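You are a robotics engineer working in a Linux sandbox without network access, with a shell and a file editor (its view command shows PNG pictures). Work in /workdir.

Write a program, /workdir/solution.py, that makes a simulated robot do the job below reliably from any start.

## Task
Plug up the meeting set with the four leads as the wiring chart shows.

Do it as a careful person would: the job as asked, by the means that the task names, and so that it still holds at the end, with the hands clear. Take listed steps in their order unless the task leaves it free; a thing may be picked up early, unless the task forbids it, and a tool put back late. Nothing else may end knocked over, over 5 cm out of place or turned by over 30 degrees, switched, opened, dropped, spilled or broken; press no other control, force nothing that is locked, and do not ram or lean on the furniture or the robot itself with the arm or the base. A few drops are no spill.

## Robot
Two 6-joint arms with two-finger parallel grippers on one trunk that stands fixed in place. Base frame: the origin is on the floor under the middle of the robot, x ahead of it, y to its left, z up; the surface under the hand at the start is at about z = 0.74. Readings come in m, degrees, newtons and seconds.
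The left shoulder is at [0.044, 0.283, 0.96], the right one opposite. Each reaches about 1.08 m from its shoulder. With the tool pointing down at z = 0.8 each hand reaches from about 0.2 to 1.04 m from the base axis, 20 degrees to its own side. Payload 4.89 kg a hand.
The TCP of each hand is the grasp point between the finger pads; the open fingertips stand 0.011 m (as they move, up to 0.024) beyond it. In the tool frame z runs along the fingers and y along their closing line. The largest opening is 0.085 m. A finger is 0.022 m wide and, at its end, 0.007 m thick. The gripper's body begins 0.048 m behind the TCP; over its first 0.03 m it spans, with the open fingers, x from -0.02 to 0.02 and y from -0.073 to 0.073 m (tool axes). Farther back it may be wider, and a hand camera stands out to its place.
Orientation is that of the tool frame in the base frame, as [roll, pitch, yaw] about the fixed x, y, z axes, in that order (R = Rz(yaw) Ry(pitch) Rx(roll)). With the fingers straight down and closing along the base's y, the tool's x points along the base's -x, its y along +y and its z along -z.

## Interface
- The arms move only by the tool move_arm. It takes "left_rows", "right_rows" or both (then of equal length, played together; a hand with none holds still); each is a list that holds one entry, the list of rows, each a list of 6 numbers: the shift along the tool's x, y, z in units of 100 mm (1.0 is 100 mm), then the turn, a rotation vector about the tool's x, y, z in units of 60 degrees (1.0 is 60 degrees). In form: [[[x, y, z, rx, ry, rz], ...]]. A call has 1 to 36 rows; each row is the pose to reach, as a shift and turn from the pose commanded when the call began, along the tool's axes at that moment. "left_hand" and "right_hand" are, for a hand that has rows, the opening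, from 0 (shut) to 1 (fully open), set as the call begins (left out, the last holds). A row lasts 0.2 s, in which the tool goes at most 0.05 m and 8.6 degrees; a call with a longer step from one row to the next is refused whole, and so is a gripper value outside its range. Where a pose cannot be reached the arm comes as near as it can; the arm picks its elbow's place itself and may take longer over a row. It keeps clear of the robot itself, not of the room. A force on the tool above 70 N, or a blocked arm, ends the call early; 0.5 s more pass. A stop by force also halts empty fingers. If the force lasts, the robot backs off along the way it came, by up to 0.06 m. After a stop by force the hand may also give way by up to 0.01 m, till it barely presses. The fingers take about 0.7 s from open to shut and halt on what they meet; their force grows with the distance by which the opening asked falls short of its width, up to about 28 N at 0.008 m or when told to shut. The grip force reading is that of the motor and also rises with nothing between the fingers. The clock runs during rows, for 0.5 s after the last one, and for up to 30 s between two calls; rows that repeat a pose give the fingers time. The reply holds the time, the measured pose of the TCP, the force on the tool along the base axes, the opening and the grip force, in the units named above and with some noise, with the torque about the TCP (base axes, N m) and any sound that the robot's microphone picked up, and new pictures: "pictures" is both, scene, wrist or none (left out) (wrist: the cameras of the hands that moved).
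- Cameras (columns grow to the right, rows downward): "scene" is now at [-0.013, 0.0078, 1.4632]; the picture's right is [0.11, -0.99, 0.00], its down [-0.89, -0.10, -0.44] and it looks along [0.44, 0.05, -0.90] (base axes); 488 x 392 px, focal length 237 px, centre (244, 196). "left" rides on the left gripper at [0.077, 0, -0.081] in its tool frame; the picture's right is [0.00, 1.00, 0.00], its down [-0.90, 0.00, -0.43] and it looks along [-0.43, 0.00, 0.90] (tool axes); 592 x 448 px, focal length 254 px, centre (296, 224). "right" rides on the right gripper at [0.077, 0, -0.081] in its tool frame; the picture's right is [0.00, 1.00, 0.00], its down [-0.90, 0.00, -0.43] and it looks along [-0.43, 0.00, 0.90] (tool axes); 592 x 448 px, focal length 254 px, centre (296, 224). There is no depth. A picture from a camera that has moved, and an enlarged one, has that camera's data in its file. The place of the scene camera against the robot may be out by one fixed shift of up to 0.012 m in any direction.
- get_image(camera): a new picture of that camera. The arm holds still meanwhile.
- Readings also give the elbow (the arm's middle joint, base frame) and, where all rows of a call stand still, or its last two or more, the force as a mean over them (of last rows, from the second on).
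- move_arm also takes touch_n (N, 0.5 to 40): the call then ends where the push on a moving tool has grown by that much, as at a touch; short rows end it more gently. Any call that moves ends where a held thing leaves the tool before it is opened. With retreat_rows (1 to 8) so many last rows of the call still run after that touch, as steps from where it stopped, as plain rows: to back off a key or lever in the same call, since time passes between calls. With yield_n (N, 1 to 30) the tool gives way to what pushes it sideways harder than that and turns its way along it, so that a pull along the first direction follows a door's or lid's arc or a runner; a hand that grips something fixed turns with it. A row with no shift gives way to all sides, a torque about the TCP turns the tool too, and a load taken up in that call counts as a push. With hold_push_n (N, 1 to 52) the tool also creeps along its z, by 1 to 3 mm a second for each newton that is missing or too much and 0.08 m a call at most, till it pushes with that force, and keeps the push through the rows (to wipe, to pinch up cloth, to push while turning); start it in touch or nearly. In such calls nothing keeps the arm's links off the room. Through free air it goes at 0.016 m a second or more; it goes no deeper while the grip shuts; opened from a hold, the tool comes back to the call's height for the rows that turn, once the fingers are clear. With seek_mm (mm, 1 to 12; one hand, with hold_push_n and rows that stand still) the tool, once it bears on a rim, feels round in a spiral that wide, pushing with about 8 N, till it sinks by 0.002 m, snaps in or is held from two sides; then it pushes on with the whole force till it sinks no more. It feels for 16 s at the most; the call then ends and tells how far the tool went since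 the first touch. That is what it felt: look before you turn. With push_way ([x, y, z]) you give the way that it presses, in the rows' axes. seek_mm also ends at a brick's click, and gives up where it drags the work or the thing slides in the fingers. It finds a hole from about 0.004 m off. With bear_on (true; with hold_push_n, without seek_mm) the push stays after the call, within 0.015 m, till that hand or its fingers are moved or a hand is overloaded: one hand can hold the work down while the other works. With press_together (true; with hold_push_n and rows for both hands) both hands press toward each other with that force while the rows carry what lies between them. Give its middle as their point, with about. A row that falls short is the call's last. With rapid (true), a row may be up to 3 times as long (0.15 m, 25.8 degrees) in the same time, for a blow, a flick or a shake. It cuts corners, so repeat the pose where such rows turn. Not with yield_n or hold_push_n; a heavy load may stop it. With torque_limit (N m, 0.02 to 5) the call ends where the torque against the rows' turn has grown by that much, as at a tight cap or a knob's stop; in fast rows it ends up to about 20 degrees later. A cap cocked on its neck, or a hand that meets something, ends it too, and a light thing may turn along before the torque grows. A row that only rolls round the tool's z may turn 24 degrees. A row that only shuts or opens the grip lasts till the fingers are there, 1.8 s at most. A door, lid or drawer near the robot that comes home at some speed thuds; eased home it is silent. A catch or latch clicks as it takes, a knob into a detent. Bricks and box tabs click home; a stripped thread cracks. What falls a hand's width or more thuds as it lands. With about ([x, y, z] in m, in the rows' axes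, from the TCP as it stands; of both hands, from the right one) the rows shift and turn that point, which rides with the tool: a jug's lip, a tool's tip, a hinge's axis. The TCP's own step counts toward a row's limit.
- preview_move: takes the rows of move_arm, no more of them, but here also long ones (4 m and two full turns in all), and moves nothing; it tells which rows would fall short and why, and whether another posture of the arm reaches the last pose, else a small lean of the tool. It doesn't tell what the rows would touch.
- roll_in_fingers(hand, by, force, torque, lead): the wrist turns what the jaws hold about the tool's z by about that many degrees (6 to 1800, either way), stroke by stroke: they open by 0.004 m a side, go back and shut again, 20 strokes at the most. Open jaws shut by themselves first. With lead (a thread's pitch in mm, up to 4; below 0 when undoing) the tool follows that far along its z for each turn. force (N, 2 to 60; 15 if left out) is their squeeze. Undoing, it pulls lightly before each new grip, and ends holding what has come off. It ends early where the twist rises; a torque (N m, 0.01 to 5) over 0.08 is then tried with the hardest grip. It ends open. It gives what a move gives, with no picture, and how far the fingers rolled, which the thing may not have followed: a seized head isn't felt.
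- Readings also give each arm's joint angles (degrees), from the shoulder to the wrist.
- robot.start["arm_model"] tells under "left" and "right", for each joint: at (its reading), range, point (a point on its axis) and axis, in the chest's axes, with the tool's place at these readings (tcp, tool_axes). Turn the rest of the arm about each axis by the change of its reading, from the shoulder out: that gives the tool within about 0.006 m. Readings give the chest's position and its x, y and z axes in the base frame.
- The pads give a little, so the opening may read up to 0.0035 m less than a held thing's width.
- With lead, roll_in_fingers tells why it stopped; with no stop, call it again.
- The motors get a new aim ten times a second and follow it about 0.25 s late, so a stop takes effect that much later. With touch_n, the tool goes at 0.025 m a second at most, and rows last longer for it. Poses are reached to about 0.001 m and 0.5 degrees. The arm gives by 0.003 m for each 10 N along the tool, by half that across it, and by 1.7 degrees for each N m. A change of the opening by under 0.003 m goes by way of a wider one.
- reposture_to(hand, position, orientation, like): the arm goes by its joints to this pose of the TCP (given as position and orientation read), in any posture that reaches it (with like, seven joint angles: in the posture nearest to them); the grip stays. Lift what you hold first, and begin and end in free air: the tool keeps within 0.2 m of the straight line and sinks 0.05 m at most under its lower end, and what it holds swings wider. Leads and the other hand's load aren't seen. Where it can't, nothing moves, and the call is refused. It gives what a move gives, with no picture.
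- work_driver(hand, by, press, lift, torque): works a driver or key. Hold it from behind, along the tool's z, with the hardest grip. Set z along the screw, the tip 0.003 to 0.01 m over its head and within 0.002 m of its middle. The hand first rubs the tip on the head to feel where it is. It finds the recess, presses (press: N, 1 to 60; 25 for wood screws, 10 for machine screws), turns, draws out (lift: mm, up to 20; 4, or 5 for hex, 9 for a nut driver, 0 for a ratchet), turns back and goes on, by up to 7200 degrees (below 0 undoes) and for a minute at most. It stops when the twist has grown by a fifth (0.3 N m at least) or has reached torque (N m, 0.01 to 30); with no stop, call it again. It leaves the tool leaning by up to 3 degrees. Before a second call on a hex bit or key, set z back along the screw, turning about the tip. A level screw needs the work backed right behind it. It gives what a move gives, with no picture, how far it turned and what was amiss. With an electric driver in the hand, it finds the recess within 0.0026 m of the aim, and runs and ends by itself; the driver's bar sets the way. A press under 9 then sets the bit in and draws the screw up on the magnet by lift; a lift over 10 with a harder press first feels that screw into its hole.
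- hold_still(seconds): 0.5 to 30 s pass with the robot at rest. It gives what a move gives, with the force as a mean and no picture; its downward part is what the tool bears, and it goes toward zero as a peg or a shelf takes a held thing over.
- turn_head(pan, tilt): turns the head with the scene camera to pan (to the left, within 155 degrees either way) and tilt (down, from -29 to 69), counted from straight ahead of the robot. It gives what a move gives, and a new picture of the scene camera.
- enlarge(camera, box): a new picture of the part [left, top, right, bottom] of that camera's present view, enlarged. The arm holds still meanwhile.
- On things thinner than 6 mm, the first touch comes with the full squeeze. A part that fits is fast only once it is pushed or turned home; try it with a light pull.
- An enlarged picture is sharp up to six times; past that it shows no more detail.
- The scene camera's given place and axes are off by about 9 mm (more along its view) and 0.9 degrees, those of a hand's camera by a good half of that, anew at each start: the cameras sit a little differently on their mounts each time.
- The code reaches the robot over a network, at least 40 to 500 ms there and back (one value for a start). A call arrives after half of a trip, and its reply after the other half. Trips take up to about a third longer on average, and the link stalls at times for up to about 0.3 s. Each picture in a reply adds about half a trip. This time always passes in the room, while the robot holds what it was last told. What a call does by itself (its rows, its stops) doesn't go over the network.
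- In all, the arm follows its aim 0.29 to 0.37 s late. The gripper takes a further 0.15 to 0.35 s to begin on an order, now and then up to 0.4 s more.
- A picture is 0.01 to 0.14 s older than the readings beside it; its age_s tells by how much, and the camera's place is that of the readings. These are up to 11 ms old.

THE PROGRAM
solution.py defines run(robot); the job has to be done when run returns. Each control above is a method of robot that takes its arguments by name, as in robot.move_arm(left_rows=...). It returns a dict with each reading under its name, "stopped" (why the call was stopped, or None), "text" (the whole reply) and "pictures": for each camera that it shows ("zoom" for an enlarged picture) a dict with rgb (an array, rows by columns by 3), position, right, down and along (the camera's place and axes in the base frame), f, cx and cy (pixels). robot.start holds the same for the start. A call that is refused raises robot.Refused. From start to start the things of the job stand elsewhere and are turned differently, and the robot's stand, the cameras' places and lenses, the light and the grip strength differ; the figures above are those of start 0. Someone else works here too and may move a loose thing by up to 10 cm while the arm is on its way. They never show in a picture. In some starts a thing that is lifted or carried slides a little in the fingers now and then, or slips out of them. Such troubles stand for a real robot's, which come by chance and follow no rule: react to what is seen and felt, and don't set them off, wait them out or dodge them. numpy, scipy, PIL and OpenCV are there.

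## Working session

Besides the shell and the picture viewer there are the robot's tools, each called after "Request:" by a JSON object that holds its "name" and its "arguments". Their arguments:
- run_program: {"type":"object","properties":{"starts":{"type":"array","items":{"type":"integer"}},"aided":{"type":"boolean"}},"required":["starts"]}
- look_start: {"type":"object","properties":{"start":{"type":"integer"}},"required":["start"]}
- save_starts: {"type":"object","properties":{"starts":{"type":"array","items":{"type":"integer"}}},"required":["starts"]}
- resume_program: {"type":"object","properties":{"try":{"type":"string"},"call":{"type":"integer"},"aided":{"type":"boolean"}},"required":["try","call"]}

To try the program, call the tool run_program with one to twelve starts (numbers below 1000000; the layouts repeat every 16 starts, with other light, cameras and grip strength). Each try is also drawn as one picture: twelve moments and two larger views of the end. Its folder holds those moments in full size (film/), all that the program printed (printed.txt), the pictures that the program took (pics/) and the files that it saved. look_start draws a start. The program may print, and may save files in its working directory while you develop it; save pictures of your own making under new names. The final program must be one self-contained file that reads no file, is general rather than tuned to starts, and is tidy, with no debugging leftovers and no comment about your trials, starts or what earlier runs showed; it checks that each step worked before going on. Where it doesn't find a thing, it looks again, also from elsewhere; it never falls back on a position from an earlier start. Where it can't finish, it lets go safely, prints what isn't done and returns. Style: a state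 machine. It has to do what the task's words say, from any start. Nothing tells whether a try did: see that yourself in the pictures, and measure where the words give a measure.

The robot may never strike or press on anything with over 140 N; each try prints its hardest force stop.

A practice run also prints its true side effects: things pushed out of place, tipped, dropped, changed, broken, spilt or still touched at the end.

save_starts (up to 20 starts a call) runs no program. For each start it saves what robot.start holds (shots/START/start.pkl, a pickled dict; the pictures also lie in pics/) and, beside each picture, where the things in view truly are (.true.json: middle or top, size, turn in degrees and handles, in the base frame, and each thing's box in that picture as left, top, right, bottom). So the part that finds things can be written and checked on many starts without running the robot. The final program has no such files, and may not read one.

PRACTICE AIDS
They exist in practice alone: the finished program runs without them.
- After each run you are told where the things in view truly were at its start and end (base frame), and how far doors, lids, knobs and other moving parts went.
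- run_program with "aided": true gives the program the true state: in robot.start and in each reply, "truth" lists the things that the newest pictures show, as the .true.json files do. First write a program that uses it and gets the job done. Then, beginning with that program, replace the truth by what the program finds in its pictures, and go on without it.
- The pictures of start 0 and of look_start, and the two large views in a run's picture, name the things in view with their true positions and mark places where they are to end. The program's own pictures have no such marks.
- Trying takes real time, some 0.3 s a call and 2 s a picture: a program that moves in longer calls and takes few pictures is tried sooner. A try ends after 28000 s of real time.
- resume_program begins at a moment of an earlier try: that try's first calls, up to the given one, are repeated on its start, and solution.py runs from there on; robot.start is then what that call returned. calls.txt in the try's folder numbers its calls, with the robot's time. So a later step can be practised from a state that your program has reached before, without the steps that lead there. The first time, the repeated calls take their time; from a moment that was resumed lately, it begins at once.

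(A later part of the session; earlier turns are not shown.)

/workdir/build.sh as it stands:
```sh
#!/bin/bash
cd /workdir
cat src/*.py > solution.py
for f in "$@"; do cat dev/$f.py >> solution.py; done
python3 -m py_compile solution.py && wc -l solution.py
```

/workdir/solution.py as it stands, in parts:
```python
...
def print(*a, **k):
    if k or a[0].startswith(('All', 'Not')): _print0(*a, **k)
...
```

View /workdir/dev/m.png

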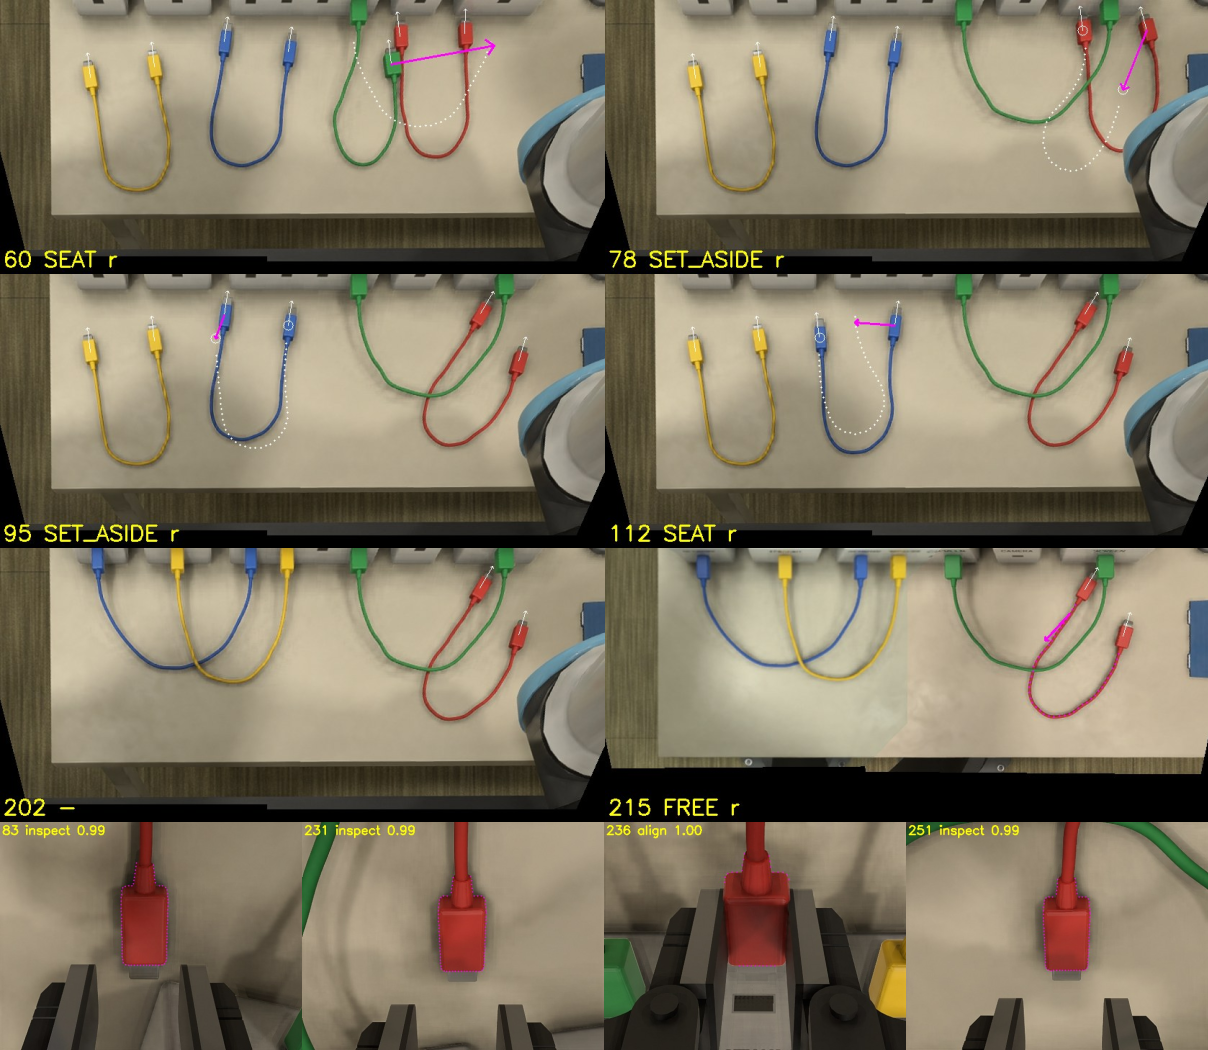

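```bash
cd /workdir && grep -E "fit blue" runs/035_start80/log.txt | tail -2 | cut -c1-140; grep -B12 -A5 "HOME 0 blue" runs/035_start80/log.txt | grep -v enlarge | cut -c1-165; echo; grep -c "^PRESS" runs/0[23]*/log.txt | grep -v ":0"; for f in runs/03[1-5]*/log.txt; do tail -22 $f | grep "fit " | tail -8; done | sed 's/\[/ /g; s/\]/ /g' | awk '{y=$6<0?-$6:$6; h[int(y*2)/2]++} END {for (k in h) print k, h[k]}' | sort -n
```

```text
      fit blue [-15.2 274.7  -2. ] [2.7 0.3 0.4] share 0.95  change [-0.5 -0.8 -2. ] [0.4 0.3 2.9]
      fit blue [-14.9  71.4  -1.7] [-0.4  0.8 -1.1] share 0.96  change [ 0.1 -1.2 -1.7] [-1.1  0.8 -0.2]
    #101 t210.0 l n1 [-56.2 131.6  13.2] [179.9, 8.1, 178.6] F[-0.1 -0.2  0.5] w22.1 g0 
    #102 t211.6 l n2 [-56.7 130.4  -5. ] [-179.5, 8.1, 178.1] F[-0.4 -0.2  0.1] w22.1 g0 touch_n=7.00
    #103 t213.5 l n4 [-56.7 130.5  -4.9] [-179.5, 8.1, 178.2] F[-0.  -0.   0.2] w14.4 g31 left_hand=0.00
CARRY (t=214)
    #104 t218.0 l n19 [-54.1 275.6  22. ] [179.7, 8.2, 179.6] F[ 0.3 -0.3  0. ] w14.4 g30 
ALIGN (t=218)
      fit blue [-48.8 277.    0.9] [-0.6 -0.7  0.4] share 1.00  change [0.1 0.7 0.2] [ 0.1 -0.5 -0.2]
      socket (array([ 0. ,  0.1, -0.7]), array([13. ,  8.9]))
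PUSH (t=218)
    #106 t219.6 l n3 [-39.9 274.7  19.8] [-179.8, 7.5, -179.7] F[1.  0.  0.1] w14.4 g30 
    #107 t222.6 l n13 [-19.4 274.5  20.6] [-179.8, 7.2, -179.7] F[-1.2 -0.2 -1.1] w14.4 g30 touch_n=20.00 | heard: snap | touch
  HOME 0 blue misses 0 [0.3 0.2 0. ]
RELEASE (t=223)
    #108 t224.5 l n4 [-19.1 274.5  20.7] [-179.8, 7.2, -179.7] F[-0.6  0.1 -0.1] w24.2 g0 left_hand=0.28
    #109 t225.9 l n3 [-22.7 274.4  50.3] [-179.9, 7.4, -179.7] F[-0.8  0.2  1. ] w24.2 g0 
SURVEY (t=226)
    #110 t230.1 l n17 [-172.   664.4  308.5] [-179.6, 0.0, 179.9] F[-1.1 -0.1 -0.6] w24.2 g0 

runs/024_start23/log.txt:1
runs/027_start31/log.txt:1
runs/030_start57/log.txt:4
runs/031_start73/log.txt:3
0 187
0.5 110
1 10
1.5 1
2.5 1
21 1
43.5 1
51 1
56 2
60.5 1
61 1
```

```bash
cd /workdir && for f in runs/024_start23 runs/027_start31 runs/031_start73; do echo "== $f"; grep -B1 -A7 "^PRESS" $f/log.txt | grep -E "fit|touch|PRESS|!!" | cut -c1-160; done; awk '/^PRESS/{p=1} p&&/fit/&&!/share 0.00/{print; if(++n==9) exit}' runs/024_start23/log.txt | cut -c1-120
```

```text
== runs/024_start23
      fit yellow [-16.   25.2  -1.8] [-7.4 -0.   0.1] share 0.98  change [-0.3  1.8 -1.9] [ 0.1 -0.  -7.4]
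PRESS (t=482)
    #12 t496.5 l n2 [-21.9  23.8  20.5] [-179.9, 15.2, -179.9] F[ 0.1 -0.7 -0.4] w32.1 g0 touch_n=7.00
    #14 t500.2 l n9 [-20.8  24.6  20.5] [179.8, 14.1, 179.5] F[-1.6 -0.9 -0.9] w17.1 g29 touch_n=20.00 | touch
== runs/027_start31
      fit red [ -14.8 -157.9   -1.4] [4.9 1.6 0.5] share 0.98  change [ 0.3 -2.2 -1.4] [0.5 1.6 5. ]
PRESS (t=277)
    #123 t291.9 r n2 [ -22.7 -154.7   20.4] [180.0, 15.0, 179.8] F[-0.9 -0.2  0.9] w32.1 g0 touch_n=7.00
    #125 t295.6 r n9 [ -21.6 -154.2   20.1] [-179.9, 14.5, 179.8] F[-1.5  0.1  0.9] w16.5 g26 touch_n=20.00 | touch
== runs/031_start73
      fit blue [-16.   69.3  -1.3] [ 7.6  2.5 -0.5] share 0.96  change [-0.6 -3.5 -1.3] [-0.7  2.5  7.5]
PRESS (t=641)
    #341 t654.2 l n2 [-22.1  70.1  21.6] [-179.9, 15.0, -179.7] F[-0.3  0.1  0. ] w29.5 g0 touch_n=7.00
    #343 t657.9 l n9 [-18.6  70.9  21.6] [179.5, 14.5, -179.9] F[ 0.1  2.8 -0.3] w15.1 g21 touch_n=20.00 | touch
      fit green [-15.8 -66.5  -2.1] [-15.3   4.    0. ] share 0.90  change [-1.1  6.3 -2. ] [  0.6   4.  -15.3]
PRESS (t=671)
    #356 t684.1 r n2 [-23.2 -73.4  22.8] [179.6, 15.0, 179.9] F[-0.9  0.1  2.5] w35.4 g0 touch_n=7.00 | touch
  !!  press stopped in row 4 (right hand): the held thing left the tool; the commanded pose is now the measured one
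      fit green [-19.8 -65.8  -1.4] [-15.    6.6  -0.5] share 0.74  change [-5.2  6.9 -1.3] [  0.4   6.6 -15. ]
PRESS (t=698)
    #369 t711.0 r n2 [-25.7 -72.   20.1] [-179.9, 14.9, -179.9] F[0.2 1.4 1.2] w34.9 g0 touch_n=7.00
  !!  press the fingers did not get the plug
      fit yellow [-14.4 166.1   0.2] [ 1.9  0.  -0.1] share 0.16  change [ 1.3 -3.3  0.1] [-0.1  0.   1.9]
      fit blue [-14.8  70.9  -1.9] [-0.2  1.4 -1.5] share 0.95  change [ 0.9 -0.5 -2. ] [-1.5  1.4 -0.2]
      fit yellow [-15.2  22.9  -1.2] [-0.7  0.4 -0.1] share 0.98  change [ 0.5 -0.5 -1.3] [-0.1  0.4 -0.7]
      fit red [-13.8 -23.   -0.8] [ 0.6  1.  -0.1] share 0.99  change [ 0.5  0.4 -0.7] [-0.1  1.   0.6]
      fit green [-13.3 -70.7  -2.5] [0.7 0.7 1. ] share 0.97  change [ 1.   0.7 -2.4] [0.9 0.7 0.7]
      fit red [ -13.7 -154.1   -1.3] [0.  1.  0.2] share 0.98  change [ 0.6  0.3 -1.2] [0.2 1.  0. ]
      fit green [ -13.6 -267.9   -2.6] [-0.5 -0.2 -0.2] share 0.96  change [ 0.8 -1.4 -2.5] [-0.2 -0.2 -0.5]
      fit yellow [-20.7 163.8 -11.2] [16.9  0.2  0.5] share 0.89  change [-6.8  0.6 15.2] [0.5 0.2 1.9]
      fit yellow [-21.4 163.5  -8.2] [ 16.1 -16.   -5. ] share 0.99  change [-0.7 -0.1  2.9] [ -5.6 -16.2  -1.4]
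```

```bash
cd /workdir && ./build.sh && wc -l solution.py && diff -r src dev/src_p6 && echo same && grep -n -i -E "debug|hook|truth|start [0-9]|trial|TODO|open\(|pickle|imwrite|save" solution.py; python3 -c "import ast;ast.parse(open('solution.py').read());print('ok')"; ps aux --sort=-rss | head -5; free -m
```

```text
1782 solution.py
1782 solution.py
same
4:chart. Then, round by round, it maps the leads, plans an order in which they neither bury nor hook
1113:        along and, where it lies on these links of that lead, whether it is dragged, hooked, or has
1114:        the far plug drawn through under it. Leads that belong apart must never be hooked."""
1125:        hook = 4.0 if apart else np.interp(covered.argmax(1), (1, 5), (2.0, 0.7)) + 2.5 * bool(move.after.loose)
1126:        hooked = hook * crossings(route, self.fences).any(1)
1128:        return swept + 0.15 * (loose == 1) + covered.any(1) * (dragged + hooked + snagged) * (2.0 if apart else 1.0)
ok
USER       PID %CPU %MEM    VSZ   RSS TTY      STAT START   TIME COMMAND
root         1  0.5  0.3  68888 14504 ?        S<Ll Dec21   4:58 /process_api --firecracker-init --addr 0.0.0.0:2024 --max-ws-buffer-size 32768 --block-local-connections --log-vsock-port 5002 --control-vsock-port 5001 --listen-vsock-port 2024 --tcp-readiness-only --auth-required
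agent     9083  0.0  0.1   7112  4216 ?        R    07:54   0:00 ps aux --sort=-rss
agent      444  0.0  0.0   6100  3612 ?        Ss   Dec21   0:01 bash /dev/fd/3
               total        used        free      shared  buff/cache   available
Mem:            3987         421        3513          13         310        3565
Swap:              0           0           0
```

```bash
cd /workdir && sed -n 1,330p solution.py
```

```text
"""Plug up the meeting set: four leads, eight sockets, as the wiring chart shows.

The program finds the row of devices, calibrates the hand cameras on its sockets and reads the
chart. Then, round by round, it maps the leads, plans an order in which they neither bury nor hook
each other, and makes the first move of that plan: it takes one plug home or lays it aside. It
ends when a close look finds every plug home. `Job` is the state machine.

Lengths are in metres and angles in degrees unless a name says otherwise.
"""
import itertools
from collections import Counter
from contextlib import suppress
from dataclasses import dataclass, replace
from enum import Enum, auto
from functools import cached_property, reduce, wraps

import cv2
import numpy as np
from scipy import ndimage
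from scipy.optimize import least_squares
from scipy.spatial.distance import cdist
from scipy.spatial.transform import Rotation
from scipy.special import ndtr

# ---------------------------------------------------------------- the robot

HANDS = ("left", "right")
SIDE = {"left": 1.0, "right": -1.0}
UP = np.array([0.0, 0.0, 1.0])
FULL_OPENING = 0.085
FINGER_REACH = 0.0245          # from the TCP to the ends of nearly shut fingers
FINGER_HALF_WIDTH = 0.011
WRIST_BEHIND = 0.242           # from the TCP back to the middle of the wrist
CAMERA_ON_TOOL = np.array([0.077, 0.0, -0.081])
CAMERA_AXES_ON_TOOL = np.array([[0.0, -0.9027, -0.4303], [1.0, 0.0, 0.0], [0.0, -0.4303, 0.9027]])
NOMINAL_TABLE = 0.74

# ---------------------------------------------------------------- the meeting set

SOCKET_HEIGHT = 0.032          # above the table
# Along the row of devices from the middle of the hub, from left to right.
SOCKET_PLACES = np.array([0.275, 0.170, 0.072, 0.024, -0.024, -0.072, -0.155, -0.267])
SOCKET_NAMES = ("network box", "speaker", "hub port 1", "hub port 2", "hub port 3", "hub port 4",
                "camera", "screen")
COLOURS = ("blue", "yellow", "red", "green")


class Trouble(Exception):
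    """A step did not work."""


def remembered(method):
    """Keeps a method's results for as long as its object lives."""
    @wraps(method)
    def look_up(self, *arguments):
        results = vars(self).setdefault("results", {})
        if (method, arguments) not in results:
            results[method, arguments] = method(self, *arguments)
        return results[method, arguments]

    return look_up


# ---------------------------------------------------------------- geometry

def turn(axis, degrees):
    """The matrix of a turn about "x", "y" or "z"."""
    return cv2.Rodrigues(np.radians(degrees) * np.eye(3)["xyz".index(axis)])[0]


def wrap(degrees):
    return (degrees + 180.0) % 360.0 - 180.0


def heading(degrees):
    """The level unit vector of this yaw."""
    return np.array([np.cos(np.radians(degrees)), np.sin(np.radians(degrees)), 0.0 * degrees])


TOOL_DOWN = np.diag([-1.0, 1.0, -1.0])


@dataclass(frozen=True)
class Pose:
    """A pose of the tool. At yaw 0 its camera is on the robot's side and looks ahead; a lean
    takes the wrist back toward that side; a roll tips the closing line out of the level."""
    place: np.ndarray
    yaw: float = 0.0
    lean: float = 0.0
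    roll: float = 0.0

    @cached_property
    def axes(self):
        return turn("z", self.yaw) @ turn("x", self.roll) @ turn("y", -self.lean) @ TOOL_DOWN

    @property
    def angles(self):
        return np.array([self.yaw, self.lean, self.roll])

    def shifted(self, by):
        return replace(self, place=self.place + by)

    def at_height(self, z):
        return replace(self, place=np.array([self.place[0], self.place[1], z]))

    def steps_to(self, other, stride, swing):
        """Even steps, no longer than these, that end at another pose."""
        shift, twist = other.place - self.place, other.angles - self.angles
        count = int(np.ceil(max(1.0, np.linalg.norm(shift) / stride, np.abs(twist).sum() / swing)))
        return [Pose(self.place + shift * k / count, *(self.angles + twist * k / count)) for k in range(1, count + 1)]

    @staticmethod
    def from_axes(place, axes, near_yaw):
        yaw, roll, pitch = Rotation.from_matrix(axes @ TOOL_DOWN).as_euler("ZXY", degrees=True)
        return Pose(np.array(place, float), near_yaw + wrap(yaw - near_yaw), -pitch, roll)


class View:
    """A picture with its camera. `fault` is the camera's error in its own axes: shift (3),
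    turn in radians (3) and share of the focal length."""

    def __init__(self, picture, fault=np.zeros(7)):
        self.picture = picture
        self.rgb = np.asarray(picture["rgb"])
        left, _, right = np.linalg.svd(np.stack([picture[k] for k in ("right", "down", "along")], 1))
        axes = left @ right
        self.place = np.asarray(picture["position"]) + axes @ fault[:3]
        self.axes = axes @ Rotation.from_rotvec(fault[3:6]).as_matrix()
        self.focal = picture["f"] * (1.0 + fault[6])
        self.centre = np.array([picture["cx"], picture["cy"]], float)
        self.size = np.array(self.rgb.shape[1::-1])

    @cached_property
    def tints(self):
        """For each lead's colour, how much each pixel has it: about 1 on the lead, 0 on grey things."""
        rgb = cv2.GaussianBlur(self.rgb.astype(np.float32), (0, 0), 0.7)
        sparse = rgb[::3, ::3]
        pale = sparse.min(2)
        r, g, b = cv2.split(rgb / (np.median(sparse[pale >= np.percentile(pale, 70)], 0) + 1.0))
        excess = {"blue": np.minimum(b - g, b - r) / 0.42,
                  "yellow": (np.minimum(r, g) - b - 0.7 * np.maximum(g - r, 0) - 0.09) / 0.46,
                  "red": np.minimum(r - g, r - b) / 0.54,
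                  "green": np.minimum(g - r, 1.4 * (g - b)) / 0.48}
        light = np.maximum(np.maximum(r, g), b) + 0.1
        return {colour: np.clip(amount / light, 0.0, 1.0) for colour, amount in excess.items()}

    def project(self, points):
        local = (np.asarray(points) - self.place) @ self.axes
        return self.centre + self.focal * local[..., :2] / np.maximum(local[..., 2:], 1e-4)

    def ray(self, pixels):
        flat = (np.asarray(pixels, float) - self.centre) / self.focal
        return np.concatenate([flat, np.ones_like(flat[..., :1])], -1) @ self.axes.T

    def on_level(self, pixels, z):
        """The points at this height that the pixels show."""
        ray = self.ray(pixels)
        return self.place + ray * (z - self.place[2]) / ray[..., 2:]

    def margin(self, pixels):
        """How far these pixels lie inside the picture."""
        return np.minimum(pixels, self.size - pixels).min(-1)

    def sample(self, image, pixels):
        """The values of an image of this view at a two-dimensional array of pixel places."""
        grid = np.clip(pixels - 0.5, -1e4, 1e4).astype(np.float32)
        return cv2.remap(image, grid[..., 0], grid[..., 1], cv2.INTER_LINEAR, borderMode=cv2.BORDER_REPLICATE)

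    def box_round(self, points):
        """The box, of the picture's own shape, to enlarge so that it holds these points."""
        pixels = self.project(points).reshape(-1, 2)
        low, high = pixels.min(0), pixels.max(0)
        half = self.size / 2 * np.clip(((high - low) / self.size).max(), 1 / 6, 1.0)
        middle = np.clip((low + high) / 2, half, self.size - half)
        return [float(v) for v in (*(middle - half), *(middle + half))]


def box_corners(low, high):
    return np.array(list(itertools.product(*zip(low, high))), float)


@dataclass(frozen=True)
class Row:
    """The frame of the devices: the origin is on the hub's face amid its sockets, x runs into
    the faces and y to the left."""
    origin: np.ndarray
    yaw: float

    @cached_property
    def axes(self):
        return turn("z", self.yaw)

    @property
    def table(self):
        return self.origin[2] - SOCKET_HEIGHT

    def to_base(self, local):
        return self.origin + np.asarray(local, float) @ self.axes.T

    def to_local(self, points):
        return (np.asarray(points) - self.origin) @ self.axes

    def sockets(self):
        return self.to_base(np.outer(SOCKET_PLACES, [0.0, 1.0, 0.0]))


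# ---------------------------------------------------------------- arms and cameras

class Rig:
    """The robot's controls, in poses of the base frame."""

    def __init__(self, robot):
        self.robot = robot
        self.reading = robot.start
        self.yaw = dict.fromkeys(HANDS, 0.0)
        self.fault = {camera: np.zeros(7) for camera in (*HANDS, "scene")}
        self.latest = dict(robot.start["pictures"])
        self.sounds = []

    def call(self, control, **arguments):
        try:
            reply = getattr(self.robot, control)(**arguments)
        except self.robot.Refused as refusal:
            raise Trouble(f"{control} was refused: {refusal}") from refusal
        self.latest.update(reply.get("pictures") or {})
        self.sounds += [line for line in reply["text"].splitlines() if line.startswith("heard")]
        return reply

    def heard(self, sound):
        """Whether this sound has come since it was last asked about."""
        before = len(self.sounds)
        self.sounds = [line for line in self.sounds if sound not in line]
        return len(self.sounds) < before

    def pose(self, hand):
        axes = Rotation.from_euler("xyz", self.reading[hand + "_orientation"], degrees=True).as_matrix()
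        return Pose.from_axes(self.reading[hand + "_position"], axes, self.yaw[hand])

    def opening(self, hand):
        return self.reading[hand + "_gripper_width"]

    def stretch(self, hand, pose):
        """The level way from an arm's upright first axis to its wrist."""
        axis = self.robot.start["arm_model"][hand]["point"][0]
        return (pose.place - WRIST_BEHIND * pose.axes[:, 2] - axis) * [1.0, 1.0, 0.0]

    def steps(self, hand, start, poses, stride, swing):
        """Short steps through the poses that keep the wrist away from the arm's own axis."""
        steps = [start]
        for goal in poses:
            start = steps[-1]
            least = min(0.33, *(np.linalg.norm(self.stretch(hand, end)) for end in (start, goal)))
            for step in start.steps_to(goal, 0.95 * stride, swing):
                way = self.stretch(hand, step)
                outward = way * max(0.0, least / np.linalg.norm(way) - 1.0)
                steps += steps[-1].steps_to(step.shifted(outward), stride, swing + 0.1)
        return steps[1:]

    def rows(self, hand, poses):
        """The poses in the form that move_arm takes."""
        start = self.pose(hand)
        shifts = [start.axes.T @ (pose.place - start.place) * 10.0 for pose in poses]
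        twists = [Rotation.from_matrix(start.axes.T @ pose.axes).as_rotvec(degrees=True) / 60.0 for pose in poses]
        return [np.hstack([shifts, twists]).tolist()]

    def move(self, paths, stride=0.04, rest=1, opening=None, look=False, touch=None):
        """Lead each hand in `paths` through its poses. Tells whether a touch ended the move."""
        steps = {hand: self.steps(hand, self.pose(hand), poses, stride, 8.0) for hand, poses in paths.items()}
        count = max(map(len, steps.values())) + rest
        steps = {hand: poses + poses[-1:] * (count - len(poses)) for hand, poses in steps.items()}
        wide_turn = any(np.ptp([pose.yaw for pose in poses]) > 150.0 for poses in steps.values())
        for part in np.array_split(np.arange(count), np.ceil(count / (20 if wide_turn else 32))):
            parts = {hand: self.pose(hand).steps_to(poses[part[0]], 0.048, 8.5) + poses[part[0] + 1:part[-1] + 1]
                     for hand, poses in steps.items()}
            longest = max(map(len, parts.values()))
            arguments = {hand + "_rows": self.rows(hand, poses + poses[-1:] * (longest - len(poses)))
                         for hand, poses in parts.items()}
            if opening is not None:
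                arguments.update({hand + "_hand": opening / FULL_OPENING for hand in paths})
            if look and part[-1] == count - 1:
                arguments["pictures"] = "wrist"
            if touch:
                arguments["touch_n"] = touch
            self.reading = self.call("move_arm", **arguments)
            for hand, poses in parts.items():
                self.yaw[hand] = poses[len(poses) // 2].yaw
                self.yaw[hand] = self.pose(hand).yaw
            stopped = self.reading["stopped"]
            if stopped and touch and "as was asked" in stopped:
                return True
            if stopped or "out of reach" in self.reading["text"]:
                raise Trouble(stopped or "the arm fell short")
        return False

    def go(self, hand, *poses, **options):
        return self.move({hand: list(poses)}, **options)

    def settle(self, hand, pose):
        """Go to a pose and take out what the arm stays short of it."""
        for _ in range(3):
            self.go(hand, pose, stride=0.01)
            if np.linalg.norm(self.pose(hand).place - pose.place) < 0.0009:
                return

    def set_fingers(self, hand, opening):
        """Open or shut the fingers, and wait till they stand. Gives the opening."""
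        for _ in range(3):
            self.go(hand, self.pose(hand), opening=opening, rest=3)
            if abs(self.opening(hand) - opening) < 0.002 or self.reading[hand + "_finger_force"] > 10.0:
                break
        return self.opening(hand)

    def reaches(self, hand, poses):
        """Whether the arm can go through these poses."""
        if not all(0.30 < np.linalg.norm(self.stretch(hand, pose)) < 0.87 for pose in poses):
            return False
        steps = self.steps(hand, self.pose(hand), poses, 0.12, 45.0)
        try:
            return "fall short" not in self.call("preview_move", **{hand + "_rows": self.rows(hand, steps)})["text"]
        except Trouble:
            return False

    def reposture(self, hand, pose):
        """Go by the joints, to a posture like the one at the start."""
        self.reading = self.call("reposture_to", hand=hand, position=pose.place.tolist(),
                                 orientation=Rotation.from_matrix(pose.axes).as_euler("xyz", degrees=True).tolist(),
                                 like=list(self.robot.start[hand + "_joint angles"]))
        self.yaw[hand] = pose.yaw

    def turn_head(self, pan, tilt):
```

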